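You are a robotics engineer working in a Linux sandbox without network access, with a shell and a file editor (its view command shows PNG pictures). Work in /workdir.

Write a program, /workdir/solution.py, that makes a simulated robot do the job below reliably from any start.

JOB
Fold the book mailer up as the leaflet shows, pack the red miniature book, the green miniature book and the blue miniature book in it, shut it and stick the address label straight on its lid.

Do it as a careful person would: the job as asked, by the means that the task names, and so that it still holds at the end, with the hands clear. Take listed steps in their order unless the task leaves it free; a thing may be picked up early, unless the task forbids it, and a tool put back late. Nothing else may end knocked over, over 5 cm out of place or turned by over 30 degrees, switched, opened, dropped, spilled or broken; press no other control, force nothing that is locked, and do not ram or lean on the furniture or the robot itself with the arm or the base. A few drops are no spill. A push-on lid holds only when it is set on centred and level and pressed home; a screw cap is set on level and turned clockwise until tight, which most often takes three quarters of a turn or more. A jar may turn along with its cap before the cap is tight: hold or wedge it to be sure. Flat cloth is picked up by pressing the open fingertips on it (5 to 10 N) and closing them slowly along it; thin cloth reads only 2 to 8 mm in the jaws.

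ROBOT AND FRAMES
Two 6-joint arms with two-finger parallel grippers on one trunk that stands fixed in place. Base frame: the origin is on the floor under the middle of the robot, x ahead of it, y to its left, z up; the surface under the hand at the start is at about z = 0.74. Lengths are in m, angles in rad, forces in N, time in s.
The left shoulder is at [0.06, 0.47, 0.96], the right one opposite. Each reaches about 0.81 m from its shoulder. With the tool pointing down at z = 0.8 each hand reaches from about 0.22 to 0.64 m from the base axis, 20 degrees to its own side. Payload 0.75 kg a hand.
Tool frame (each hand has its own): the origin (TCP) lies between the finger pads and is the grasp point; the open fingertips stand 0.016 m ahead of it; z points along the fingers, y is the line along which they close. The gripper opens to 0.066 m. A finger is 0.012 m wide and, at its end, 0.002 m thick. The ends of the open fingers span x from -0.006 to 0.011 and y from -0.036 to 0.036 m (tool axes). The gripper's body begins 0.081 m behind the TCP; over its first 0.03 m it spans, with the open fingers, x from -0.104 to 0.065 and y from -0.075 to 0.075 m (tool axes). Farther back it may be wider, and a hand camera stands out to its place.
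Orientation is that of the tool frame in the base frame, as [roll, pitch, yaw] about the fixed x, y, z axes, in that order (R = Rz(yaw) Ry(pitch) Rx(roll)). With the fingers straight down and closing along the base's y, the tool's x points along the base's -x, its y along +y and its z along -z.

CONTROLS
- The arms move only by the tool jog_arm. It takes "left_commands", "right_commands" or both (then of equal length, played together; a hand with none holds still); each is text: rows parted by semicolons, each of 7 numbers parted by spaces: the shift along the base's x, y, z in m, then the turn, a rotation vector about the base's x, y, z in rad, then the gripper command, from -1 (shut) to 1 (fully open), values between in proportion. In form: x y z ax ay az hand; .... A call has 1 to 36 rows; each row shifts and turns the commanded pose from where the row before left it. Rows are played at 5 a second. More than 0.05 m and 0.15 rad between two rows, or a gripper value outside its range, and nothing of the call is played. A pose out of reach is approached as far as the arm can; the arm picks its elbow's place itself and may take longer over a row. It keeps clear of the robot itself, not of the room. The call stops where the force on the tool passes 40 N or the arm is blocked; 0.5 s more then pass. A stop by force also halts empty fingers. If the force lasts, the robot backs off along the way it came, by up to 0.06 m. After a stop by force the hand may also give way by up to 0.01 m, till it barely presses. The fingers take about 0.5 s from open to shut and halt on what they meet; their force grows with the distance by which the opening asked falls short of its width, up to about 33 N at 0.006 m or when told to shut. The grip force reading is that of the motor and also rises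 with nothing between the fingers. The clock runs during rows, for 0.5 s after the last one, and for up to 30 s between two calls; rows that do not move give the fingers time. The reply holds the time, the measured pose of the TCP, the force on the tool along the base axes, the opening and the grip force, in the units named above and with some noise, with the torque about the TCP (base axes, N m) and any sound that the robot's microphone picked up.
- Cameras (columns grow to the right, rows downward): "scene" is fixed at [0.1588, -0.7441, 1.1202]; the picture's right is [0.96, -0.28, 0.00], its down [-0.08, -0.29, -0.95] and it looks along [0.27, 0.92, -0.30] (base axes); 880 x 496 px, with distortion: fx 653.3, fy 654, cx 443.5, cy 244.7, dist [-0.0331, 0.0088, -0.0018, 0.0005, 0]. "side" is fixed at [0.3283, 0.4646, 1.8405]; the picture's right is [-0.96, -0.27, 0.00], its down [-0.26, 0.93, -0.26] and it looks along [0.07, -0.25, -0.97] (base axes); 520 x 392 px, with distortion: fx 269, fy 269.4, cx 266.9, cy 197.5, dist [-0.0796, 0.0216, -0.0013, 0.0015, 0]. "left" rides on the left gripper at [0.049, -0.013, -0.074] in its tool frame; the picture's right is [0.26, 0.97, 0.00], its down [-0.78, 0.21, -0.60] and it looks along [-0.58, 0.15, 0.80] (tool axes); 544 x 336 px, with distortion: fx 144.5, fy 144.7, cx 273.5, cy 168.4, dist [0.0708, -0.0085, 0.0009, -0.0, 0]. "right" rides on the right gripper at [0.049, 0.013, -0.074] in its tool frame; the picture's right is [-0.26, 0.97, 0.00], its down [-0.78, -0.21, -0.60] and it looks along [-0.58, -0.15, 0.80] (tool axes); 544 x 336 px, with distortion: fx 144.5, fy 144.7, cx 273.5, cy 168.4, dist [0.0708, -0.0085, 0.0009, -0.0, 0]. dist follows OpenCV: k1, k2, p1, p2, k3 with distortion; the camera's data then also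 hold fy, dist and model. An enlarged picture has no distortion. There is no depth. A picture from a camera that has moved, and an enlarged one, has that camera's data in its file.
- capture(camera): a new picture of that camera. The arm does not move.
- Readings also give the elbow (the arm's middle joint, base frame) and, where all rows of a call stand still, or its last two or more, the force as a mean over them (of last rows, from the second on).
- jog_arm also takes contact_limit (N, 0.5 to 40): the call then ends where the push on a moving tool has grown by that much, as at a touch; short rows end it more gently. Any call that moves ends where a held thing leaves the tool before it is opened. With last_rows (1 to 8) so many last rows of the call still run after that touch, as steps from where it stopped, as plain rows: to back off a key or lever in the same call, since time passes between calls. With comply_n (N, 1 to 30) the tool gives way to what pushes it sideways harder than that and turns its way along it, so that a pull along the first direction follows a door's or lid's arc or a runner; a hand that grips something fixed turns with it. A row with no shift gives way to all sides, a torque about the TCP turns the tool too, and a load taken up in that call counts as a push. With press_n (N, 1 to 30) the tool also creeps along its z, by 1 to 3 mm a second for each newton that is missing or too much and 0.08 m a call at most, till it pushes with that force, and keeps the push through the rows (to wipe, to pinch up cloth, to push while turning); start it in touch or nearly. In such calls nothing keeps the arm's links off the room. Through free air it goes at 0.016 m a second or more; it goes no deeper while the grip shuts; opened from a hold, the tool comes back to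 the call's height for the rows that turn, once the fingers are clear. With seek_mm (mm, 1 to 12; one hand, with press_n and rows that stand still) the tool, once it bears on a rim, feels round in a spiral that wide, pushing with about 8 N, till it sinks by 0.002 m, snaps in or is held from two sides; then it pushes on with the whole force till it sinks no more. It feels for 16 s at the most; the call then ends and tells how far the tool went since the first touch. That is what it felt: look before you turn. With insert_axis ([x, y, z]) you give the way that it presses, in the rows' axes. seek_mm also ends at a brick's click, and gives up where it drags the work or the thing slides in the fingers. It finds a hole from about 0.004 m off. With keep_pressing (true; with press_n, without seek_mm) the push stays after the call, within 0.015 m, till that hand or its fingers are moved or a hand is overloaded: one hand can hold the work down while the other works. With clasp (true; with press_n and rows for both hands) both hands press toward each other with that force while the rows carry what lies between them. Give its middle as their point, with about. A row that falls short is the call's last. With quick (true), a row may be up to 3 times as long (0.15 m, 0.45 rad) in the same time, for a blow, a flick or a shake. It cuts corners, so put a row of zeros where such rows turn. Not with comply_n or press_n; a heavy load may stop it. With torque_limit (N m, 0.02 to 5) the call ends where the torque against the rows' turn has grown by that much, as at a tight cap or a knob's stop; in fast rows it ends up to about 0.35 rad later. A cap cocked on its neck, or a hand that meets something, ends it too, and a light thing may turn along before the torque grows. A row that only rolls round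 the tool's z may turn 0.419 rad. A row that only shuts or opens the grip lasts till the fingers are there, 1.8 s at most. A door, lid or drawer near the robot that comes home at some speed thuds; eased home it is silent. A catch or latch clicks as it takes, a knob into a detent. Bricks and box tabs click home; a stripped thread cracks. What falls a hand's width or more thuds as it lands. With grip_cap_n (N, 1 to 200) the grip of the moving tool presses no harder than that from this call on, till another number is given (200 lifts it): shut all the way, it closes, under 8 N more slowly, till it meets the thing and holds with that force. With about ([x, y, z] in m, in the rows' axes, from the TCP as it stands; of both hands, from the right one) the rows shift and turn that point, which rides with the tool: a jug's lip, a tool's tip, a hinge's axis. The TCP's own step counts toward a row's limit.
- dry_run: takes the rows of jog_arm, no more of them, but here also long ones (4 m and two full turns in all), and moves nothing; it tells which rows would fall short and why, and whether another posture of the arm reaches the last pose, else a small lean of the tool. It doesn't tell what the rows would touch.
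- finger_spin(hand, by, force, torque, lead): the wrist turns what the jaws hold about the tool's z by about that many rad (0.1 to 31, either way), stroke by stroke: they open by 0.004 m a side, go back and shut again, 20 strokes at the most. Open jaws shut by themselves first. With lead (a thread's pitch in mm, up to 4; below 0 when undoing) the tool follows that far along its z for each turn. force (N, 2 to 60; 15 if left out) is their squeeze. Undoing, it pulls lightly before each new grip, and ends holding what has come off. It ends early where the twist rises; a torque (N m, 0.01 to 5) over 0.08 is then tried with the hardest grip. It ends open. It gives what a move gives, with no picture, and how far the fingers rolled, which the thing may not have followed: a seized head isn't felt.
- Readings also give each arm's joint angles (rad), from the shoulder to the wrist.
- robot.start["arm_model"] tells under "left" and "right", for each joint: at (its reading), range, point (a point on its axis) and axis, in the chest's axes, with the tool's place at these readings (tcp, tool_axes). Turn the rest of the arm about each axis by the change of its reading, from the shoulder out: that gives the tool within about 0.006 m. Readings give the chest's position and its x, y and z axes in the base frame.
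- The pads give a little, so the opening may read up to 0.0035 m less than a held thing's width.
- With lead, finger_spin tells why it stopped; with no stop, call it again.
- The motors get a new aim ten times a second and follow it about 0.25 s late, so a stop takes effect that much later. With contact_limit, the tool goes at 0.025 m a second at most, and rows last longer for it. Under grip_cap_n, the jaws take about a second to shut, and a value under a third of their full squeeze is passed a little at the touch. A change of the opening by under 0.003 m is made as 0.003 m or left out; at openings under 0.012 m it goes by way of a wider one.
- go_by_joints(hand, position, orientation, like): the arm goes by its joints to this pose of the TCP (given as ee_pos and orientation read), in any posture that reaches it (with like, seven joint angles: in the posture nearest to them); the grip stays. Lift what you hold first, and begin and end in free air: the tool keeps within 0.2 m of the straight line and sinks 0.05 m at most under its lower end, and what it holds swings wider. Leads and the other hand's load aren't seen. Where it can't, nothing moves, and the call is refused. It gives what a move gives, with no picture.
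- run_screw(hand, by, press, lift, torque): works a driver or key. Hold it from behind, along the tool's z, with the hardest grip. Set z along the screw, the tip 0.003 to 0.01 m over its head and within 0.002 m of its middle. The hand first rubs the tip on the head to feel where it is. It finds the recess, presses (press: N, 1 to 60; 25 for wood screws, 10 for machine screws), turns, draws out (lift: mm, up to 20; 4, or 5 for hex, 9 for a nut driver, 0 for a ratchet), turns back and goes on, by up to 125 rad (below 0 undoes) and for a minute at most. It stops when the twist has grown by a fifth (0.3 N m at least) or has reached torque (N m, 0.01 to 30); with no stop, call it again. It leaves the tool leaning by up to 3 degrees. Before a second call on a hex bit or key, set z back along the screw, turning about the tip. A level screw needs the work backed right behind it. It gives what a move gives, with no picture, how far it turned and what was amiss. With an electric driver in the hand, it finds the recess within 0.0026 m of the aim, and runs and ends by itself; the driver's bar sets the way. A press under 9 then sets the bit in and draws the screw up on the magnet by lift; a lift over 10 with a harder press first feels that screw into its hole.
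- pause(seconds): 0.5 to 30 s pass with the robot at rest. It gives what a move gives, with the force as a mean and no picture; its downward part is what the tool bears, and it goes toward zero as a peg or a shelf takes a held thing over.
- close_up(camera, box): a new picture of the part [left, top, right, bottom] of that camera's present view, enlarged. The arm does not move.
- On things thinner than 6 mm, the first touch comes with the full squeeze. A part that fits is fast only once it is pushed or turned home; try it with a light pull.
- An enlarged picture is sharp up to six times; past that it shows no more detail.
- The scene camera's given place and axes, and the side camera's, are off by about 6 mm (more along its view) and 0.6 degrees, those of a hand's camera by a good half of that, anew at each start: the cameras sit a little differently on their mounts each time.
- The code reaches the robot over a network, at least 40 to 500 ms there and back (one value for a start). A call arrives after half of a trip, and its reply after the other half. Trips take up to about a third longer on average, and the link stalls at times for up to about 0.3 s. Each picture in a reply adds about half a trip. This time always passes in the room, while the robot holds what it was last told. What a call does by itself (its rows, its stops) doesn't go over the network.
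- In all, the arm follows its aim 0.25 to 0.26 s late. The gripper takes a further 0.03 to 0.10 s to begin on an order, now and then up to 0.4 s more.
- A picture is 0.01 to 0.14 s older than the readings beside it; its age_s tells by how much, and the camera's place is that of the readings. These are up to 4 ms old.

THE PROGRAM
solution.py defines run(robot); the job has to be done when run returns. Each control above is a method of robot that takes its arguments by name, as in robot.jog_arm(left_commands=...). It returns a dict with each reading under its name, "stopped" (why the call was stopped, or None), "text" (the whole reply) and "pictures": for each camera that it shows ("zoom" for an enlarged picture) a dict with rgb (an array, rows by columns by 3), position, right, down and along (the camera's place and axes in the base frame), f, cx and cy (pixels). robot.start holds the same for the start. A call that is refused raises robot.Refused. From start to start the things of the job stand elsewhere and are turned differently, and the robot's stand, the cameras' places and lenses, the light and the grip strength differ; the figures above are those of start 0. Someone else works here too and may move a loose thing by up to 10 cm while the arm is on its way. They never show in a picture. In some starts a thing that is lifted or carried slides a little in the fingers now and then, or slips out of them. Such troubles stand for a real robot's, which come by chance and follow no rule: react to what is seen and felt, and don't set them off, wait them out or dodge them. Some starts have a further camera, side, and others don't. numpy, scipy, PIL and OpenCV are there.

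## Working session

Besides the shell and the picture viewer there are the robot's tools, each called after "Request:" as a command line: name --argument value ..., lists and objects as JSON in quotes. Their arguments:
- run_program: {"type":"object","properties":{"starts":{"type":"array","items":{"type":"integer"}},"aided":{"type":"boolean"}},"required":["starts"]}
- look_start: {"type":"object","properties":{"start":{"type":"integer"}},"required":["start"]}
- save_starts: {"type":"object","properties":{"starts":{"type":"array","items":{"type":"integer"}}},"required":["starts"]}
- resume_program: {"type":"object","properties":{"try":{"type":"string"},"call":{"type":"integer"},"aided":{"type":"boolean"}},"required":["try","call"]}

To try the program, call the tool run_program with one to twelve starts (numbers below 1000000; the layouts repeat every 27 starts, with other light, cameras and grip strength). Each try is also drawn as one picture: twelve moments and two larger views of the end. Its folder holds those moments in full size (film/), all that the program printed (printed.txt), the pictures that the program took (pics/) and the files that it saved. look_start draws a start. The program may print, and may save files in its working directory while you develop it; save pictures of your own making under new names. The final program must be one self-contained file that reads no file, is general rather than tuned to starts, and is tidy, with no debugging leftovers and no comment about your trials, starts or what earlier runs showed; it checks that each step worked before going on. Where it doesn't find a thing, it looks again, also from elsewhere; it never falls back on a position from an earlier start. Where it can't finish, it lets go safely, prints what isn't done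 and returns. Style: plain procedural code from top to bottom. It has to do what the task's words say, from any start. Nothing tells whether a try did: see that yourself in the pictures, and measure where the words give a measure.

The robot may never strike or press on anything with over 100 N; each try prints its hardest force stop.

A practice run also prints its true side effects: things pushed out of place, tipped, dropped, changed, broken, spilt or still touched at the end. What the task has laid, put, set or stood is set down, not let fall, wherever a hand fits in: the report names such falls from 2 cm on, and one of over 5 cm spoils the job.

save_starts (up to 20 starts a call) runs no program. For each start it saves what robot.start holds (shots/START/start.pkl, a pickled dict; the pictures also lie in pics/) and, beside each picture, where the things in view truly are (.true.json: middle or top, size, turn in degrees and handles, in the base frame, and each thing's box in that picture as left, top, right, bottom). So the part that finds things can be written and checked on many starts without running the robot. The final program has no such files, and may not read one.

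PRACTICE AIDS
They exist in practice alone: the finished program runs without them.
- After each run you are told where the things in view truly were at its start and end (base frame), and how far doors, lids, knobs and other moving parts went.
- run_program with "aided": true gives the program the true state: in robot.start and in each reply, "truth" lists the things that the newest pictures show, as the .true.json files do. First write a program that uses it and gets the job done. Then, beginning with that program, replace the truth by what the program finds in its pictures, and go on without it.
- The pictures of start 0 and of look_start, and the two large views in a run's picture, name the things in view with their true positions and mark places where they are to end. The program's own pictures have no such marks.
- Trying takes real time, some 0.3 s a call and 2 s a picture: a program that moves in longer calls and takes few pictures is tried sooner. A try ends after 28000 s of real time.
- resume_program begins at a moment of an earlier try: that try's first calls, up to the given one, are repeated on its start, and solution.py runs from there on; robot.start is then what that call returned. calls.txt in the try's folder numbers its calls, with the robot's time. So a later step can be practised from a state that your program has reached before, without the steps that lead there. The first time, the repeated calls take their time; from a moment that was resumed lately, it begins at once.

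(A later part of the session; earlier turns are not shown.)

```bash
cd /workdir && cat dev/i_place.py dev/y_run.py dev/z_dev.py exp/full.py
```

```text
# ---------------------------------------------------------------- keeping track of the mailer and making room for a step

PLACES = np.stack(np.meshgrid(np.arange(0.29, 0.445, 0.01), np.arange(-0.12, 0.245, 0.01),
                              np.radians(np.arange(-125, -54, 5))), -1).reshape(-1, 3)
AMPLE = 18 * MM
SLIDING = pointing(160, 15)


def fold(name):
    return S['folds'].get(name, 0.0)


def expect(folds):
    S['folds'] = {**S['folds'], **folds}


def distance(a, b):
    """How far the mailer's parts travel between two places."""
    return np.linalg.norm((a - b)[..., :2], axis=-1) + 0.13 * np.abs((a - b)[..., 2])


def views_of(cameras):
    o, B = box_frame()
    around = (np.r_[card_points(S['folds']), card_points({}) * 0.6] * 1.15) @ B.T + o
    return [make_view(look(name, around if name in HANDS else None), 3 if name in S['pinch'] else 1) for name in cameras]


def locate(*loose, untouched=False):
    """Look at the mailer with the hands' cameras; the named creases may stand anywhere. Returns how far it has moved."""
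    views, before = views_of(HANDS), S['box']
    fit = fit_mailer(views, before, S['folds'], loose)
    if not agrees(fit, 0.45) and not S['pinch']:
        fit = max(fit, search_mailer(views, before, S['folds'], loose), key=lambda fit: likeness(views, *fit[:2]))
    if untouched and distance(before, fit[0]) < 12 * MM:
        fit = edge_fit(views, before, fit[1], loose, (7, 5, 4, 3), 2 * MM)
    report(views, loose, fit)  # DEV
    if not agrees(fit, 0.28):
        raise Trouble('the mailer does not look as expected')
    S['box'], S['folds'] = fit[:2]
    return distance(before, S['box'])


def confirm(*loose):
    """Look again just before touching the mailer."""
    if locate(*loose, untouched=True) > 20 * MM:
        raise Trouble('the mailer has been moved')


def parked(hand, place=None):
    return pose(hand, (205, -20, 185), pointing(180, 23, 0), 66, place=place)


def park(*hands):
    """Wait beside the mailer, looking at it, out of the other hand's way."""
    for hand in hands:
        if hand in S['pinch']:
            let_go(hand)
        if np.linalg.norm(parked(hand)[0] - aimed(hand)[0]) > 25 * MM or S['grip'][hand] < OPEN / 2:
            go({hand: parked(hand)})


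def ease(hand, p, R):
    """How far tool poses lie within the arm's reach and the wrist's range, as a length."""
    wrist = p - 0.2 * R[..., 2] - S['model'][hand]['point'][1]
    span = np.linalg.norm(wrist, axis=-1)
    rise = np.arcsin(wrist[..., 2] / span) + np.arccos(np.clip((0.306 ** 2 + span ** 2 - 0.3 ** 2) / (0.612 * span), -1, 1))
    forearm = unit(wrist - 0.306 * (np.cos(rise)[..., None] * unit(wrist * [1, 1, 0]) + np.sin(rise)[..., None] * UP))
    bend = np.degrees(np.arccos((forearm * R[..., 2]).sum(-1)))
    twist = np.degrees(np.arccos(np.clip((unit(cross(forearm, R[..., 2])) * R[..., 1]).sum(-1), -1, 1)))
    return np.min([0.59 - span, (np.degrees(rise) - 10.7) * 4 * MM, (bend - 12) * 2 * MM, (172 - twist) * 2 * MM], 0)


def at_places(points, places):
    """Points given in the mailer's axes, for each place of the mailer."""
    B = Rotation.from_euler('z', places[:, 2:]).as_matrix()
    return points @ B.transpose(0, 2, 1) + np.c_[places[:, :2], np.full(len(places), TABLE + HALF)][:, None]


def thinned(points, cell):
    return points[np.unique((points / cell).round(), axis=0, return_index=True)[1]]


def hands_room(stances, places):
    """For each place of the mailer, the least room that the hands have in the stances (hand, pose) on it."""
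    o, B = box_frame()
    room, low = np.full(len(places), np.inf), []
    for hand, (p, R, gap, _) in stances:
        frame = at_places(np.r_[[p - o], p - o + R.T] @ B, places)
        room = np.minimum(room, ease(hand, frame[:, 0], (frame[:, 1:] - frame[:, :1]).transpose(0, 2, 1)))
        low += [[*(p - o + R @ ball[:3]) @ B, ball[3]] for ball in tool_balls(gap)]
    low = thinned(np.array([ball for ball in low if ball[2] - ball[3] < 0.11]), 12 * MM)
    within = room > -AMPLE
    middles = at_places(low[:, :3], places[within])
    gaps = [to_thing(middles, ROBOT_STAND) - 12 * MM] + [to_thing(middles, thing) for thing in S['things'].values()]
    room[within] = np.minimum(room[within], (np.min(gaps, 0) - low[:, 3]).min(1))
    return room


def card_room(places):
    """For each place of the mailer, its distance from the other things."""
    frames = panel_frames(S['folds']).values()
    edges = np.concatenate([EDGE[EDGE_PANEL == k] @ R.T + t for k, (R, t) in enumerate(frames)])
    points = at_places(thinned(edges[edges[:, 2] < 0.1], 20 * MM), places)
    return np.min([to_thing(points, thing).min(1) for thing in [ROBOT_STAND, *S['things'].values()]], 0)


def on_front(hand, u, height=34, force=0, gap=0, v=-51.5, place=None):
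    """The pose that pinches the front wall."""
    return pose(hand, (u, v, height), facing(pointing(180, 25)[:, 2], (0, 1, 0)), gap, push=(0, 0, -force), place=place)


def pinch_stances(hand, u):
    return [(hand, on_front(hand, u, 85, 0, 44)), (hand, on_front(hand, u, gap=44))]


def steady_front(hand, u):
    """Pinch the front wall upright and press the mailer onto the table with it."""
    if S['pinch'].get(hand) == u:
        return
    park(OTHER[hand])
    if hand in S['pinch']:
        let_go(hand)

    def over(height):
        return on_front(hand, u, height, 0, 44, swung('front', fold('front'), (0, -114, 0))[0][1])

    go({hand: over(90)}, True)
    confirm()
    move(hand, over(85), over(55), on_front(hand, u, gap=44), speed=0.08)
    move(hand, *[on_front(hand, u, gap=gap) for gap in (25, 8, 0, 0, 0)], on_front(hand, u, force=10))
    if jaws(hand) < 1.2:
        raise Trouble('the front wall is not between the fingers')
    S['pinch'][hand] = u
    expect({'front': 90})


def carry(hand, u, target):
    """Draw the mailer to another place by its pinched front wall."""
    start, idle = S['box'], OTHER[hand]
    steady_front(hand, u)
    go({idle: parked(idle, max(start, target, key=lambda place: -SIDE[idle] * place[1]))})
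    move(hand, *[on_front(hand, u, 37, place=start + part * (target - start)) for part in np.linspace(0, 1, 6)],
         on_front(hand, u, place=target), on_front(hand, u, force=10, place=target), speed=0.08)
    S['box'] = target
    park(idle)


def on_flap(hand, height, force=0, place=None):
    if fold('lid') >= 20:
        return pose(hand, (100.5, -20, height + 62.5), pointing(180, 30, 90), push=(0, 0, -force), place=place)
    return pose(hand, (135, 83 if fold('back') < 8 else 20, height), SLIDING, push=(0, 0, -force), place=place)


def slide(target):
    """Slide the mailer over the table with a fingertip at either side, on a flat flap or on the top of a side wall."""
    def together(*stages):
        if play({hand: glide(hand, [on_flap(hand, *stage) for stage in stages]) for hand in HANDS}):
            raise Trouble('the mailer does not slide')

    go({hand: on_flap(hand, 20 + fold('base')) for hand in HANDS}, True)
    confirm()
    start = S['box']
    far = distance(start, target)
    together((20, 0), (5, 0), (3.5, 6))
    together(*[(3.5, 6, start + part * (target - start)) for part in np.linspace(0, 1 + 6 * MM / max(far, 0.02), 2 + int(far / 0.007))[1:]])
    S['box'] = target
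    expect({'base': 0})
    unload(*HANDS, rise=30)


def best_place(stances, moving):
    """The place with most room for the stances that is near, square and free to go to: its merit, room and the place."""
    places = np.r_[[S['box']], PLACES[PLACES[:, 0] > S['nearest']]]
    room = hands_room(stances, places)
    room[1:] = np.minimum(room[1:], hands_room(moving, places[1:]) + AMPLE / 2)
    chosen = np.r_[0, 1 + np.argsort(-room[1:])[:2500]]
    places, clear = places[chosen], card_room(places[chosen])
    room = np.minimum(room[chosen], clear)
    merit = np.minimum(room, AMPLE) - 0.025 * distance(places, S['box']) - 0.015 * np.abs(places[:, 2] + np.pi / 2)
    merit[0] += 7 * MM
    for k in np.argsort(-merit):
        if card_room(places[0] + np.linspace(0, 1, 8)[:, None] * (places[k] - places[0])).min() >= min(clear[0], 8 * MM) - MM:
            return merit[k], room[k], places[k] if k else None


def bring(stances, hands, u=52):
    """Move the mailer to where one of the hands has room for a step with stances(hand); returns that hand."""
    for _ in range(4):
        plans = []
        for hand in hands:
            movers = [OTHER[hand], hand] if fold('front') > 60 and fold('lid') < 20 else [None]
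            movers.sort(key=lambda mover: mover and hands_room(pinch_stances(mover, u), S['box'][None])[0] < 0)
            moving = pinch_stances(movers[0], u) if movers[0] else [(each, on_flap(each, 4)) for each in HANDS]
            plans.append((*best_place(stances(hand), moving), hand, movers[0]))
        _, room, target, hand, mover = max(plans, key=lambda plan: plan[0])
        print('   plan', stances.__name__, hand, '%.0f' % (room / MM), None if target is None else (target * [1000, 1000, 57.3]).round())  # DEV
        if target is None:
            break
        carry(mover, u, target) if mover else slide(target)
        locate('base')
    return hand


# ---------------------------------------------------------------- the job

TRIES = 4


def next_step():
    """What is to be done next, by how the mailer was last seen: a name, a function and its arguments."""
    if not any(fold(hand + part) > 25 for hand in HANDS for part in (' back ear', ' front ear', ' outer')):
        if fold('back') < 22:
            return 'raise the back wall', raise_back
        if fold('front') < 60:
            return 'raise the front wall', raise_front
        if fold('back') < 58:
            return 'crease the back wall', crease_back
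    for hand in HANDS:
        if wall_closed(hand):
            continue
        if fold(hand + ' outer') > 40 or fold(hand + ' inner') > 35:
            return 'roll the %s wall in' % hand, roll_flap, hand
        for wall in ('back', 'front'):
            if fold('%s %s ear' % (hand, wall)) < 78:
                return 'fold the %s %s ear in' % (hand, wall), fold_ear, hand, wall
        return 'raise the %s wall' % hand, raise_flap, hand
    for colour in COLOURS:
        if colour not in S['packed']:
            return 'pack the %s book' % colour, pack_book, colour
    for hand in HANDS:
        if fold(hand + ' wing') < 70:
            return 'fold the %s wing in' % hand, fold_wing, hand
    if fold('lid') < 84:
        return 'shut the lid', close_lid
    if not S['labelled']:
        return 'stick the label on', stick_label
    return None


def put_back(hand):
    """Set what a hand carries down where it was taken from."""
    if hand in S['held']:
        p, R, gap, _ = S['held'].pop(hand)
        P, Q = aimed(hand)[:2]
        move(hand, (np.r_[P[:2], max(P[2], TABLE + 0.11)], Q, gap, FREE), speed=0.06)
        go({hand: (p + 45 * MM * UP, R)})
        press(hand, (p, R, gap, FREE))


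def back_off(hand):
    """From wherever a hand is: set its load down, open it a little if it pinches, draw it back, and wait beside the mailer."""
    pinching = jaws(hand) > 1.2 and S['grip'][hand] < (jaws(hand) + 2) * MM or hand in S['held']
    gap = min(jaws(hand) + 22, OPEN / MM) if pinching else S['grip'][hand] / MM
    for action in (lambda: put_back(hand), lambda: let_go(hand, gap, 0), lambda: limit_grip(hand, FULL_GRIP), lambda: withdraw(hand, 60),
                   lambda: S['load'].update({hand: NO_LOAD}), lambda: S['pinch'].pop(hand, None), lambda: park(hand)):
        try:
            action()
        except (Trouble, S['robot'].Refused) as trouble:
            print('the %s hand, backing off: %s' % (hand, trouble))


def stand_back():
    """Take both hands off the work, the one that holds it down last."""
    for hand in sorted(HANDS, key=lambda hand: (hand in S['pinch'], np.linalg.norm(S['push'][hand]))):
        if np.linalg.norm(parked(hand)[0] - aimed(hand)[0]) > 25 * MM:
            back_off(hand)


def look_afresh():
    """Find the mailer's place and every crease that may have changed, from higher up and with all cameras if need be."""
    sides = [hand + part for hand in HANDS if not wall_closed(hand) for part in (' outer', ' back ear', ' front ear')]
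    loose = ['base'] + ['back', 'front'] * (len(sides) == 6) + (sides or ['lid', 'tuck', 'left wing', 'right wing'])
    for height in (230, 200):
        try:
            return locate(*loose)
        except Trouble:
            go({hand: pose(hand, (230, -20, height), pointing(180, 15), 66) for hand in HANDS})
            S['box'], S['folds'] = search_mailer(views_of(S['lens']), S['box'], S['folds'], loose)[:2]
    return locate(*loose)


def start_job(robot):
    start_arms(robot)
    start_cameras(robot.start)
    S.update(things={}, folds={}, swept=set(), packed={}, pressed=dict.fromkeys(HANDS, 0), labelled=False)
    survey()
    set_gauge()  # DEV
    S['nearest'] = S['box'][0] - 0.05
    find_label()
    find_books(COLOURS)
    note_board()


def work():
    """Do step after step, each a few times if need be, till the job is done."""
    tries = {}
    while next_step():
        name, step, *arguments = next_step()
        tries[name] = tries.get(name, 0) + 1
        if tries[name] > TRIES:
            raise Trouble('could not ' + name)
        announce(name, tries[name])  # DEV
        try:
            step(*arguments)
        except (Trouble, S['robot'].Refused) as trouble:
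            print('trying to %s: %s' % (name, trouble))
            stand_back()
            look_afresh()

import pickle, base64, time, zlib
np.set_printoptions(precision=1, suppress=True, linewidth=200)
NCALL = [0]; MOCK = False; CHEAT = True; STOP = None; LOG = []; CLICKS = []
_print = print
def print(*a, **k):
    if MOCK: return _print(*a, **k)
    with open('out.txt', 'a') as f: _print(*a, file=f, **k)
TRACE = []
_play = play
def play(tracks, **options):
    import traceback
    why = _play(tracks, **options)
    f = [x for x in traceback.extract_stack() if 'solution' in x.filename and x.name not in ('go', 'move', 'press', 'settle', 'follow', 'play', '<lambda>', 'unload', 'let_go', 'withdraw', 'limit_grip')][-1]
    if why: print('   STOP', NCALL[0], '%s:%d' % (f.name, f.lineno), why[:32], {h: len(r) for h, r in tracks.items()}, *[(h[0], tip(h).round().astype(int).tolist(), S['reply'][h + '_wrist_force'], np.degrees(S['q'][h]).round().astype(int).tolist()) for h in HANDS if h + ' hand' in why])
    if TRACE:
        S['truth'] = []; n = NCALL[0]
        for c in TRACE: look(c) if c in S['lens'] else seek(c)
        box, folds = true_state(); o, B = box_frame(); d = B.T @ (box_frame(box)[0] - o) * 1000
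        print('  %d %s:%d' % (n, f.name, f.lineno), 'box %.0f,%.0f,%.0f' % (d[0], d[1], np.degrees(box[2] - S['box'][2])), short({k: v for k, v in folds.items() if not ONLY or k in ONLY or k.split()[0] in ONLY and 'wing' not in k}),
              *['| %s %s g%.1f F%s' % (h[0], tip(h).round().astype(int).tolist(), jaws(h), (own_side(h)[1].T @ S['reply'][h + '_wrist_force']).round().astype(int).tolist()) for h in tracks])
    return why
ONLY = []
class Counted:
    def __init__(self, robot): self.r = robot; self.start = robot.start; self.Refused = robot.Refused
    def __getattr__(self, name):
        f = getattr(self.r, name)
        def call(**kw):
            NCALL[0] += 1
            out = f(**kw)
            if out.get('truth') is not None and name in ('capture', 'close_up'): S['truth'] = S.get('truth', []) + out['truth']
            t = [l[:120] for l in out['text'].split('\n') if l and not re.match(r'(clock|left_|right_|chest|stops so far|stopped|\w+ joints allow)', l)]
            if t and name not in ('capture', 'close_up'): print('   TEXT', NCALL[0], t)
            return out
        return call
def slim(S): return {k: ({n: {a: (b if a != 'rgb' else np.broadcast_to(np.uint8(0), b.shape).shape) for a, b in l.items() if a not in ('card', 'redness', 'light')} for n, l in v.items()} if k == 'lens' else v)
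                     for k, v in S.items() if k not in ('robot', 'sights', 'reply', 'truth')}
def unslim():
    for l in S['lens'].values(): l['rgb'] = np.zeros(l['rgb'], 'u1')
def checkpoint(name):
    d = slim(S); d['ncall'] = NCALL[0]
    pickle.dump(d, open('ck_%s.pkl' % name, 'wb'))
def begin(robot):
    robot = Counted(robot)
    if STATE:
        states = [pickle.loads(zlib.decompress(base64.b64decode(x))) for x in STATE]
        def off(d):
            if robot.start.get('pictures'): return min(abs(p['cx'] - l['cx']) + abs(p['f'] - l['f']) for p in robot.start['pictures'].values() for l in d['lens'].values())
            return np.linalg.norm(d['read']['left'][0] - robot.start['left_ee_pos']) + np.linalg.norm(d['read']['right'][0] - robot.start['right_ee_pos'])
        S.update(min(states, key=off) if len(states) > 1 else states[0]); S['robot'] = robot; NCALL[0] = S['ncall']; unslim(); S.setdefault('swept', set(PANELS))
        S['reply'] = robot.start
        if 'left_finger_gap' not in robot.start: S['reply'] = {h + '_finger_gap': S['grip'][h] for h in HANDS}; S['reply']['clock'] = 0
    return robot
def announce(name, n):
    print('>> %s%s [%d, %ds]' % (name, '' if n == 1 else ' #%d' % n, NCALL[0], S['reply'].get('clock', 0)), where())
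    if not MOCK: checkpoint('%03d' % NCALL[0])
    if STOP and STOP(name, n): raise SystemExit
def where(): return '%d,%d,%d %s' % (*(S['box'] * [1000, 1000, 57.296]).round(), short({k: v for k, v in S['folds'].items() if not (k.split()[0] in HANDS and wall_closed(k.split()[0]) and 'wing' not in k)}))
def short(f): return ' '.join('%s%.0f' % (abbr(k), v) for k, v in sorted(f.items()) if abs(v) > 4)
LOCAL = {'front': (0, -82.9), 'back': (0, 83.1), 'lid': (0, 164.5), 'base': (0, 0), 'tuck': (0, 242)}
for _n, _s in SIDE.items(): LOCAL.update({_n + ' outer': (135 * _s, 0), _n + ' top': (169.8 * _s, 0), _n + ' inner': (203.9 * _s, 0), _n + ' wing': (115.4 * _s, 164.3), _n + ' front ear': (122.5 * _s, -81.6), _n + ' back ear': (122.5 * _s, 81.6)})
def pname(t): return t['name'][12:].replace(' wall top', ' top').replace(' wall', '').replace('lid wing', 'wing').replace(' flap', '') or 'base'
def mapped(c):
    a, b = S['gauge']; return box_frame(a)[0] + about_z(a[2] - b[2]) @ (np.array(c) - box_frame(b)[0])
def true_state():
    T = list({t['name']: t for t in S.get('truth', []) if t['name'].startswith('book mailer') and 'centre' in t and pname(t) in LOCAL}.values())
    f = dict(S['folds']); f.update({pname(t): t['now'] for t in T if 'now' in t})
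    if len(T) < 3: print('   (no truth)'); return S['box'], f
    seen = [pname(t) for t in T]
    free = ['base'] + [k for k in PANELS if k != 'base' and (abs(f.get(k, 0) - 93) < 0.05 or k not in seen and any(PANELS[n]['parent'] == k for n in seen))]
    def res(x):
        F = panel_frames({**f, **dict(zip(free, x[3:]))}); o, B = box_frame(x[:3])
        return np.r_[np.concatenate([o + B @ (F[pname(t)][0] @ np.r_[LOCAL[pname(t)], 0] * MM + F[pname(t)][1]) - mapped(t['centre']) for t in T]), [(a - f.get(k, 0)) * 1e-5 for k, a in zip(free, x[3:])]]
    r = least_squares(res, np.r_[S['box'], [f.get(k, 0) for k in free]]); f.update(zip(free, r.x[3:]))
    if abs(f['base']) < 1: f['base'] = 0
    if np.abs(r.fun).max() > .004: print('   misfit %.0f' % (np.abs(r.fun).max() * 1000))
    return r.x[:3], f
def set_gauge():
    if not aided(): return
    S['gauge'] = (S['box'], S['box']); S['truth'] = []; look('side' if 'side' in S['lens'] else 'scene'); S['gauge'] = (S['box'].copy(), true_state()[0])
def packed_pic(pic): return {k: (cv2.imencode('.png', v)[1] if k == 'rgb' else v) for k, v in pic.items() if k not in ('card', 'redness', 'light')}
def log(kind, pics, **more):
    import traceback
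    with open('log.pkl', 'ab') as f:
        pickle.dump(dict(kind=kind, call=NCALL[0], pics=[packed_pic(p) for p in pics], box=S['box'], folds=dict(S['folds']), load=dict(S['load']), things=dict(S['things']),
                         caller='/'.join(x.name for x in traceback.extract_stack() if x.name not in ('log', 'report', 'locate', 'run', 'work', '<module>', 'snap') and 'solution' in x.filename),
                         others=[t for t in S.get('truth', []) if 'mailer' not in t['name']], **more), f)
def snap(*cams):
    if MOCK: return
    S['truth'] = []; pics = [look(c) for c in cams]; log('snap', pics)
    for t in {t['name']: t for t in S['truth'] if t['name'] == 'address label' and aided()}.values():
        o, B = own_side('right'); print('    label', B.T @ (mapped(t['centre']) - o) * 1000, round(t['yaw'] - np.degrees(S['gauge'][1][2] - S['gauge'][0][2] + S['box'][2]), 1), t['tilt'])
_look = look; _locate = locate; _find_rectangle = find_rectangle
def locate(*loose, **more):
    if MOCK: return 0
    S['truth'] = []
    return _locate(*loose, **more)
def find_rectangle(pics, colour, size, z, middle, reach, *yaws):
    place = _find_rectangle(pics, colour, size, z, middle, reach, *yaws)
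    if np.max(reach) > 0.03: log('find', pics, colour=colour, z=z, middle=middle, reach=reach, result=place)
    return place
def seen_names(): return {pname(t) for t in S.get('truth', []) if t['name'].startswith('book mailer') and 'centre' in t}
def seek(name):
    o, B = box_frame(); R, t = panel_frames(S['folds'])[name]; x = o + B @ (R @ np.r_[LOCAL[name], 0] * MM + t)
    for cam in ['side', name.split()[0] if name.split()[0] in HANDS else 'scene']:
        if name not in seen_names(): look(cam, x + 0.02 * np.r_[np.eye(3), -np.eye(3)])
def aided(): return bool(S['robot'].start.get('truth')) or bool(S.get('truth'))
def report(views, loose, fit):
    import traceback
    caller = '/'.join(x.name for x in traceback.extract_stack() if x.name not in ('report', 'locate', 'run', 'work', '<module>') and 'solution' in x.filename).replace('/confirm', '/c')
    moved = np.r_[about_z(S['box'][2])[:2, :2].T @ (fit[0] - S['box'])[:2] * 1000, np.degrees(fit[0][2] - S['box'][2])]
    text = '    ~ %d %s m%s n%d s%.2f %s' % (NCALL[0], caller[-24:], moved.round().astype(int).tolist(), fit[2], fit[3], ' '.join('%s%.0f' % (abbr(k), fit[1][k]) for l in loose for k in (riders(l) if 'outer' in l else [l])))
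    true = None
    if aided():
        if len(seen_names()) < 6: look('side' if 'side' in S['lens'] else 'scene')
        keep = S['folds']; S['folds'] = fit[1]; true = true_state(); S['folds'] = keep
        e = np.r_[about_z(true[0][2])[:2, :2].T @ (fit[0] - true[0])[:2] * 1000, np.degrees(fit[0][2] - true[0][2])]
        text += ' | e%s %s' % (e.round().astype(int).tolist(), ' '.join('%s=%.0f(%+.0f)' % (abbr(k), true[1][k], v - true[1][k]) for k, v in fit[1].items() if (k in seen_names() or k == 'base') and abs(v - true[1][k]) > (14 if k.split()[0] in HANDS and wall_closed(k.split()[0]) and 'wing' not in k else 6)))
    print(text.replace(', ', ','))
    log('locate', [v['pic'] for v in views], loose=loose, true=true, seen=seen_names(), fit=fit, pinch=dict(S['pinch']))
def abbr(k): return 'tilt' if k == 'base' else ''.join(w[0] for w in k.split()).upper()
def true_books():
    if MOCK or not aided(): return ''
    T = {tuple(np.round(t['centre'], 2)): t for t in S['truth'] if t['name'] == 'miniature book'}.values(); box = true_state()[0]; o, B = box_frame(box)
    return [[*((mapped(t['centre']) - o) @ B * 1000).round().astype(int).tolist(), round((t['yaw'] - np.degrees(S['gauge'][1][2] - S['gauge'][0][2] + box[2]) + 90) % 180 - 90)] for t in T if np.linalg.norm(mapped(t['centre']) - o) < .12]
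def run(robot):
    robot = begin(robot)
    try:
        if not STATE:
            start_job(robot)
        work()
        print('DONE', where()); _print('DONE')
    except (Trouble, robot.Refused) as trouble:
        print('not done:', trouble, where()); _print('not done:', trouble)
        stand_back()
    except SystemExit: pass
    print('cpu %.0f' % time.process_time())
```

```bash
cd /workdir && cat dev/m_shut.py dev/l_pack.py
```

```text
# ---------------------------------------------------------------- shutting the mailer


def on_top(name, lid, tuck, u, beyond, off=0.0):
    """A point (u, v, height) on the outside of the lid or the tuck, so many mm beyond the crease between them."""
    R, t = panel_frames({'back': 90, 'lid': lid, 'tuck': tuck})[name]
    return R @ [u, 214.3 + beyond, -2 - off] + t / MM + 1.5 * UP


def wing_path(hand):
    return flap_path(hand, 1, on_top('lid', fold('lid'), 0, 0, -50)[1], 92, 114, 54, fold(hand + ' wing'))


def wing_stances(hand):
    return pinch_stances(OTHER[hand], -20) + path_stances(hand, wing_path(hand))


def fold_wing(hand):
    """Fold a wing of the lid right over, so that it stays in."""
    bring(wing_stances, [hand], -20)
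    steady_front(OTHER[hand], -20)
    pinch_flap(hand, lambda: wing_path(hand))
    expect({hand + ' wing': 102})
    park(hand, OTHER[hand])
    locate(hand + ' wing', 'lid')


def round_wing(hand, d, gap):
    return pose(hand, on_top('lid', fold('lid'), 0, 92, -42, -d), pointing(100, 42, 180), gap)


def set_wing(hand):
    """Take the wing loosely between the fingers, so that it stands square to the lid."""
    go({hand: round_wing(hand, 85, 44)}, True)
    confirm()
    move(hand, round_wing(hand, 85, 44), round_wing(hand, 40, 44), speed=0.06)
    settle([hand])
    move(hand, *[round_wing(hand, 40, gap) for gap in (20, 5, 5, 5, 5, 20, 30, 30)], round_wing(hand, 85, 30), speed=0.08)
    expect({hand + ' wing': 90})


def on_wall(hand, height, force=0, u=101):
    return pose(hand, (u, -5, height), pointing(180, 43, 90), push=(0, 0, -force))


def press_wall(hand):
    """Hold the mailer down by the top of a side wall, clear of the lid."""
    go({hand: on_wall(hand, 95)}, True)
    confirm()
    for u in (101, 98, 104):
        move(hand, on_wall(hand, 85, u=u), on_wall(hand, 70, u=u), speed=0.06)
        settle([hand])
        press(hand, on_wall(hand, 66, 3, u), on_wall(hand, 66, 12, u), speed=0.04)
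        print('   on wall', tip(hand))  # DEV
        if tip(hand)[2] > 61:
            return
        let_go(hand, 0, 30)
    raise Trouble('the finger slips off the side wall')


def round_tuck(hand, lid, tuck, gap=0, d=27):
    r = turn([np.radians(lid + tuck), 0, 0])
    along = r @ pointing(180, np.interp(lid + tuck, [0, 40], [16, 5]))[:, 2]
    return pose(hand, on_top('tuck', lid, tuck, 25, d, -2), facing(along, r @ (0, -1, 0)), gap)


def crease_tuck(hand):
    """Take the tuck between the fingers from above and turn it over toward the robot."""
    go({hand: round_tuck(hand, fold('lid'), fold('tuck'), 36, 80)}, True)
    confirm()
    lid, tuck = fold('lid'), fold('tuck')
    move(hand, round_tuck(hand, lid, tuck, 36, 80), *[round_tuck(hand, lid, tuck, gap) for gap in (36, 15, 0, 0, 0)], speed=0.08)
    move(hand, *[round_tuck(hand, lid + f * (-12 - lid), tuck + f * (106 - tuck)) for f in np.linspace(0.1, 1, 10)], speed=0.08)
    move(hand, *[round_tuck(hand, *x) for x in [(-8, 90), (-4, 70), (0, 53, 8), (0, 53, 30), (0, 53, 30), (0, 53, 30, 80)]], speed=0.08)
    expect({'lid': 0, 'tuck': 53})
    park(hand)
    if locate('tuck', 'lid') > 8 * MM:
        raise Trouble('the mailer has slid away')
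    if fold('tuck') < 38:
        raise Trouble('the tuck has not folded')


def over_lid(hand, lid, gap, back, lean=0.0, force=0, off=0):
    """The pose with the far finger on the lid, so far back from the tuck's crease."""
    along = turn([np.radians(lean), 0, 0]) @ pointing(180, 14 - 0.4 * lean)[:, 2]
    return pose(hand, on_top('lid', lid, 0, 20, -back, off), facing(along, (0, -1, 0)), gap, -1, (0, 0, -force))


def lid_pinched(hand, lid, tuck=122):
    """The pose that pinches lid and tuck together at their crease, so that the tuck points in behind the front wall."""
    lean = np.interp(lid, [27, 70], [0, 26])
    slope = np.radians(lid - lean)
    corner = np.radians(180 - tuck) - slope
    d = np.interp(lid, [10, 50], [30, 22])
    back = d * np.cos(corner) / np.cos(slope)
    return over_lid(hand, lid, back * np.sin(slope) + d * np.sin(corner) + 3, back, lean)


def shut_lid(hand):
    """Lead the tuck in behind the front wall and press the lid home."""
    go({hand: over_lid(hand, fold('lid'), 44, -48, off=4)}, True)
    confirm('lid')
    lid = fold('lid')
    move(hand, over_lid(hand, lid, 44, -48, off=4), over_lid(hand, lid, 44, 3, off=3), over_lid(hand, lid + 2, 44, 20), speed=0.04)
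    move(hand, over_lid(hand, lid + 6, 36, 22), *[lid_pinched(hand, lid + 10)] * 2, speed=0.03)
    if lid < 30:
        follow(hand, lambda angle: lid_pinched(hand, angle), lid + 10, 45, -1, within=4)
    follow(hand, lambda angle: lid_pinched(hand, angle), max(45, lid + 10), 75, -1, within=2)
    press(hand, *[over_lid(hand, *x) for x in [(75, 37, 33, 19, 2), (76, 44, 33, 12, 2), (76, 44, 33, 12, 2), (77, 54, 32, 8, 2)]], spin=0.25)
    move(hand, over_lid(hand, 78, 66, 30, 6, 2), over_lid(hand, 90, 66, 28, 6, 3), speed=0.04)
    press(hand, *[over_lid(hand, 90, 66, 28, 6, 14)] * 2)
    expect({'lid': 90, 'tuck': 90})


def lid_stances(hand):
    holder = OTHER[hand]
    return label_stances('right') + [(each, round_wing(each, d, 44)) for each in HANDS for d in (40, 85)] + [
        (holder, on_wall(holder, 66)), (holder, on_wall(holder, 95))] + [(hand, target) for target in (
            round_tuck(hand, 0, 0, 36, 80), round_tuck(hand, -6, 53), round_tuck(hand, -12, 106), round_tuck(hand, 0, 53, 30, 80),
            over_lid(hand, 0, 44, -48), lid_pinched(hand, 45), lid_pinched(hand, 80), over_lid(hand, 90, 66, 28, 6))]


def close_lid():
    """Square the wings, fold the tuck and shut the lid, while one hand holds the mailer down."""
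    hand = bring(lid_stances, HANDS)
    holder = OTHER[hand]
    park(*HANDS)
    upright = fold('lid') < 20
    if upright:
        set_wing(holder)
    press_wall(holder)
    if fold('tuck') < 38:
        crease_tuck(hand)
    if upright:
        set_wing(hand)
    shut_lid(hand)
    let_go(holder, 0, 50)
    unload(hand, rise=50)
    park(*HANDS)
    locate('lid', 'tuck')


# ---------------------------------------------------------------- packing the books

PACKING_LEAN = 18
SLOTS = {'red': 59, 'green': -59, 'blue': 0}
BOOK_VIEWS = [(0.36, 0.44, 8), (0.48, 0.46, 20), (0.30, 0.56, 0), (0.42, 0.28, 20)]


def comfortable(hand, p, R):
    """Whether a tool pose lies well within the arm's reach."""
    try:
        q = posture(hand, p, R)
    except Trouble:
        return False
    return np.linalg.norm(p - 0.2 * R[:, 2] - S['model'][hand]['point'][1]) < 0.585 and q[4] > 0.2 and abs(q[5]) < 2.98


def lies_inside(place):
    return to_thing(np.r_[place[:2], TABLE], dict(place=S['box'], size=np.array([0.17, 0.07, 0.01]))) < 0


def across_mailer(place):
    """A place's u and v on the mailer, in mm."""
    return (place - S['box'])[:2] @ about_z(S['box'][2])[:2, :2] / MM


def book_top(place):
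    """The height of a book's top, by what it lies on."""
    if lies_inside(place):
        return TABLE + 2 * HALF + BOOK[2] * MM
    on_board = 'board' not in S['things'] or to_thing(np.r_[place[:2], TABLE], S['things']['board']) < 0
    return TABLE + BOARD_HEIGHT * on_board + BOOK[2] * MM


def note_book(colour, place):
    S['things'][colour] = dict(place=place, size=np.r_[BOOK[:2] * MM, book_top(place) - TABLE])


def see_book(pics, colour, middle, reach):
    """Look for a book in pictures and note where it lies; False if it is not seen."""
    place = middle
    for within in (reach, 0.02):
        place = find_rectangle(pics, colour, BOOK[:2], book_top(place), place[:2], within)
        if place is None:
            return False
    note_book(colour, place)
    return True


def find_books(wanted):
    """Look over the table, from several places if need be, till the wanted books are found."""
    pics = []
    for hand, (x, y, lean) in [('left', view) for view in BOOK_VIEWS] + [('right', (0.36, -0.1, 15)), ('left', (0.3, 0.12, 0))]:
        if hand == 'right' or y < 0.2:
            park(OTHER[hand])
        go({hand: (np.array([x, y, 1.0]), pointing(0, lean), OPEN)})
        pics.append(look(hand))
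        if len(pics) > 1:
            wanted = [colour for colour in wanted if not see_book(pics, colour, np.array([0.48, 0.25]), np.array([0.32, 0.5]))]
        if not wanted:
            return
    raise Trouble('the %s book was not found' % wanted[0])


def note_board():
    """The board that the books lie on in a row."""
    middles = np.array([S['things'][colour]['place'][:2] for colour in COLOURS])
    along = np.linalg.svd(middles - middles.mean(0))[2][0]
    S['things']['board'] = dict(place=np.r_[middles.mean(0), np.arctan2(along[1], along[0])], size=np.array([0.32, 0.12, BOARD_HEIGHT]))


def book_grip(top, yaw):
    """A hand and its tool's axes across a book, as near as the arm allows to those that it is packed with."""
    ways = [(abs(lean - PACKING_LEAN) + 1.2 * abs(skew) + 2 * abs(tilt), end, lean, skew, tilt) for end in (90, -90)
            for lean in (18, 24, 12, 6, 0) for skew in (0, 5, -5, 10, -10) for tilt in (0, 5, -5)]
    for hand in HANDS:
        for _, end, lean, skew, tilt in sorted(ways):
            azimuth = np.degrees(yaw) + end + skew
            R = turn(about_z(np.radians(azimuth))[:, 0] * np.radians(tilt)) @ pointing(azimuth, lean, 180)
            if all(comfortable(hand, top + height * MM * UP - R @ TIP, R) for height in (-10, 60)):
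                return hand, R
    raise Trouble('a book is out of reach')


def take_book(colour, depth):
    """Pick a book up across its width, with the fingertips so many mm below its top; returns the hand."""
    def at(height, gap=OPEN):
        return top + height * MM * UP - R @ TIP, R, gap, FREE

    seen_by = None
    for _ in range(6):
        place = S['things'][colour]['place']
        top = np.r_[place[:2], book_top(place)]
        hand, R = book_grip(top, place[2])
        if hand == seen_by and np.linalg.norm(aimed(hand)[0] - at(60)[0]) + 0.05 * np.linalg.norm(turn_of(R @ aimed(hand)[1].T)) < 20 * MM:
            break
        park(*[other for other in HANDS if other != hand])
        go({hand: at(60)})
        seen_by = hand if see_book([look(hand)], colour, place, 0.13) else find_books([colour])
    else:
        raise Trouble('the %s book cannot be made out' % colour)
    del S['things'][colour]
    move(hand, at(8), speed=0.1)
    settle([hand])
    move(hand, at(-depth), speed=0.04)
    settle([hand], tries=1)
    limit_grip(hand, 22)
    S['held'][hand] = at(-depth, 0)
    move(hand, *[at(-depth, 0)] * 5, at(15, 0), speed=0.05)
    move(hand, at(45, 0), speed=0.15)
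    S['load'][hand] = np.array([[*(R.T @ (about_z(place[2]) @ [x, y, depth - 8]) + TIP / MM), 13] for x in (-17, 17) for y in (-29, 0, 29)]) * MM
    check_book(hand)
    return hand


def check_book(hand):
    print('   grip %.1f' % jaws(hand))  # DEV
    if not 45 < jaws(hand) < 59:
        del S['held'][hand]
        raise Trouble('the book is not in the hand')


def in_mailer(hand, u, height, gap, force=0, v=2):
    """A pose in the open mailer; u counts to the right for either hand."""
    return pose(hand, (u * SIDE[hand], v, height), pointing(90, PACKING_LEAN, 180), gap, push=(0, 0, -force))


def pack_stances(hand):
    return [(hand, in_mailer(hand, u, height, 54)) for u in (-32, 32) for height in (10, 100)] + [
        (hand, in_mailer(hand, u, 100, 66, v=-22)) for u in (-20, 20)]


def lay_book(hand, u, height, gap):
    """Lower the held book into the mailer till the fingertips are at a height, and let go of it."""
    for _ in range(3):
        go({hand: in_mailer(hand, u, 100, 0)})
        check_book(hand)
        if locate(untouched=True) < 10 * MM:
            break
    move(hand, in_mailer(hand, u, 100, 0), in_mailer(hand, u, height + 20, 0), speed=0.08)
    settle([hand])
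    move(hand, in_mailer(hand, u, height, 0), speed=0.04)
    del S['held'][hand]
    S['load'][hand] = NO_LOAD
    move(hand, *[in_mailer(hand, u, height, gap)] * 4, in_mailer(hand, u, 32, gap), speed=0.06)
    limit_grip(hand, FULL_GRIP)


def push_book(hand, start, end, v):
    """Push a book along the mailer's floor with the shut fingers."""
    def behind(u, height, spare=0):
        return in_mailer(hand, side * (u - BOOK[0] / 2 - 6 - spare), height, 0, v=np.clip(v + 3, -1, 11))

    side, start, end = np.sign(end), start * np.sign(end), abs(end)
    move(hand, behind(start, 85, 10), behind(start, 32, 10), behind(start, 10, 10), speed=0.08)
    settle([hand], tries=1)
    follow(hand, lambda u: behind(u, 10), start - 8, end, speed=0.03)
    move(hand, behind(end, 12, 6), behind(end, 30, 10), speed=0.08)


def look_in(hand, colour, u):
    """Look down into the mailer for a book near u: its u and v in mm, and how far it reaches to either side."""
    move(hand, in_mailer(hand, u / 3, 85, S['grip'][hand] / MM), in_mailer(hand, u / 3, 100, 66, v=-22), speed=0.15)
    locate(untouched=True)
    o, B = box_frame()
    pics, top = [look(hand)], book_top(S['box'])
    place = find_rectangle(pics, colour, BOOK[:2], top, (o + u * MM * B[:, 0])[:2], 0.04, S['box'][2] + np.radians(np.arange(-24, 25, 4)))
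    if place is None:
        place = find_rectangle(pics, colour, BOOK[:2], top, o[:2], 0.08, ANY_TURN)
    if place is None or not lies_inside(place):
        raise Trouble('the %s book is not in the mailer' % colour)
    u, v = across_mailer(place)
    skew = place[2] - S['box'][2]
    print('   book', colour, np.round([u, v, (np.degrees(skew) + 90) % 180 - 90], 1), true_books())  # DEV
    return u, v, np.abs([np.cos(skew), np.sin(skew)]) @ BOOK[:2] / 2


def pack_book(colour):
    """Lay a book on the mailer's floor: the first two are pushed to the ends, the last goes between them."""
    slot = SLOTS[colour]
    if colour not in S['things']:
        find_books([colour])
    hand, inside = 'left', lies_inside(S['things'][colour]['place'])
    if inside:
        u = across_mailer(S['things'].pop(colour)['place'])[0]
    else:
        u = np.sign(slot) * 28 if slot else np.clip(np.mean(list(S['packed'].values())), -6, 6)
    bring(pack_stances, [hand])
    park(OTHER[hand])
    if hand in S['pinch']:
        let_go(hand)
    if inside:
        go({hand: in_mailer(hand, 0, 100, 66)})
    else:
        hand = take_book(colour, 10 if slot else 7)
        lay_book(hand, u, *((8, 61) if slot else (18, 58)))
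    u, v, half = look_in(hand, colour, u)
    aim = slot
    for _ in range(3 if slot else 0):
        short = min(abs(slot), 88 - half) - u * np.sign(slot)
        if short < 2 or half > 38:
            break
        aim = slot if abs(u) < 45 else aim + np.sign(slot) * short
        push_book(hand, u, aim, v)
        u, v, half = look_in(hand, colour, slot)
    S['packed'][colour] = u - np.sign(slot) * half
```

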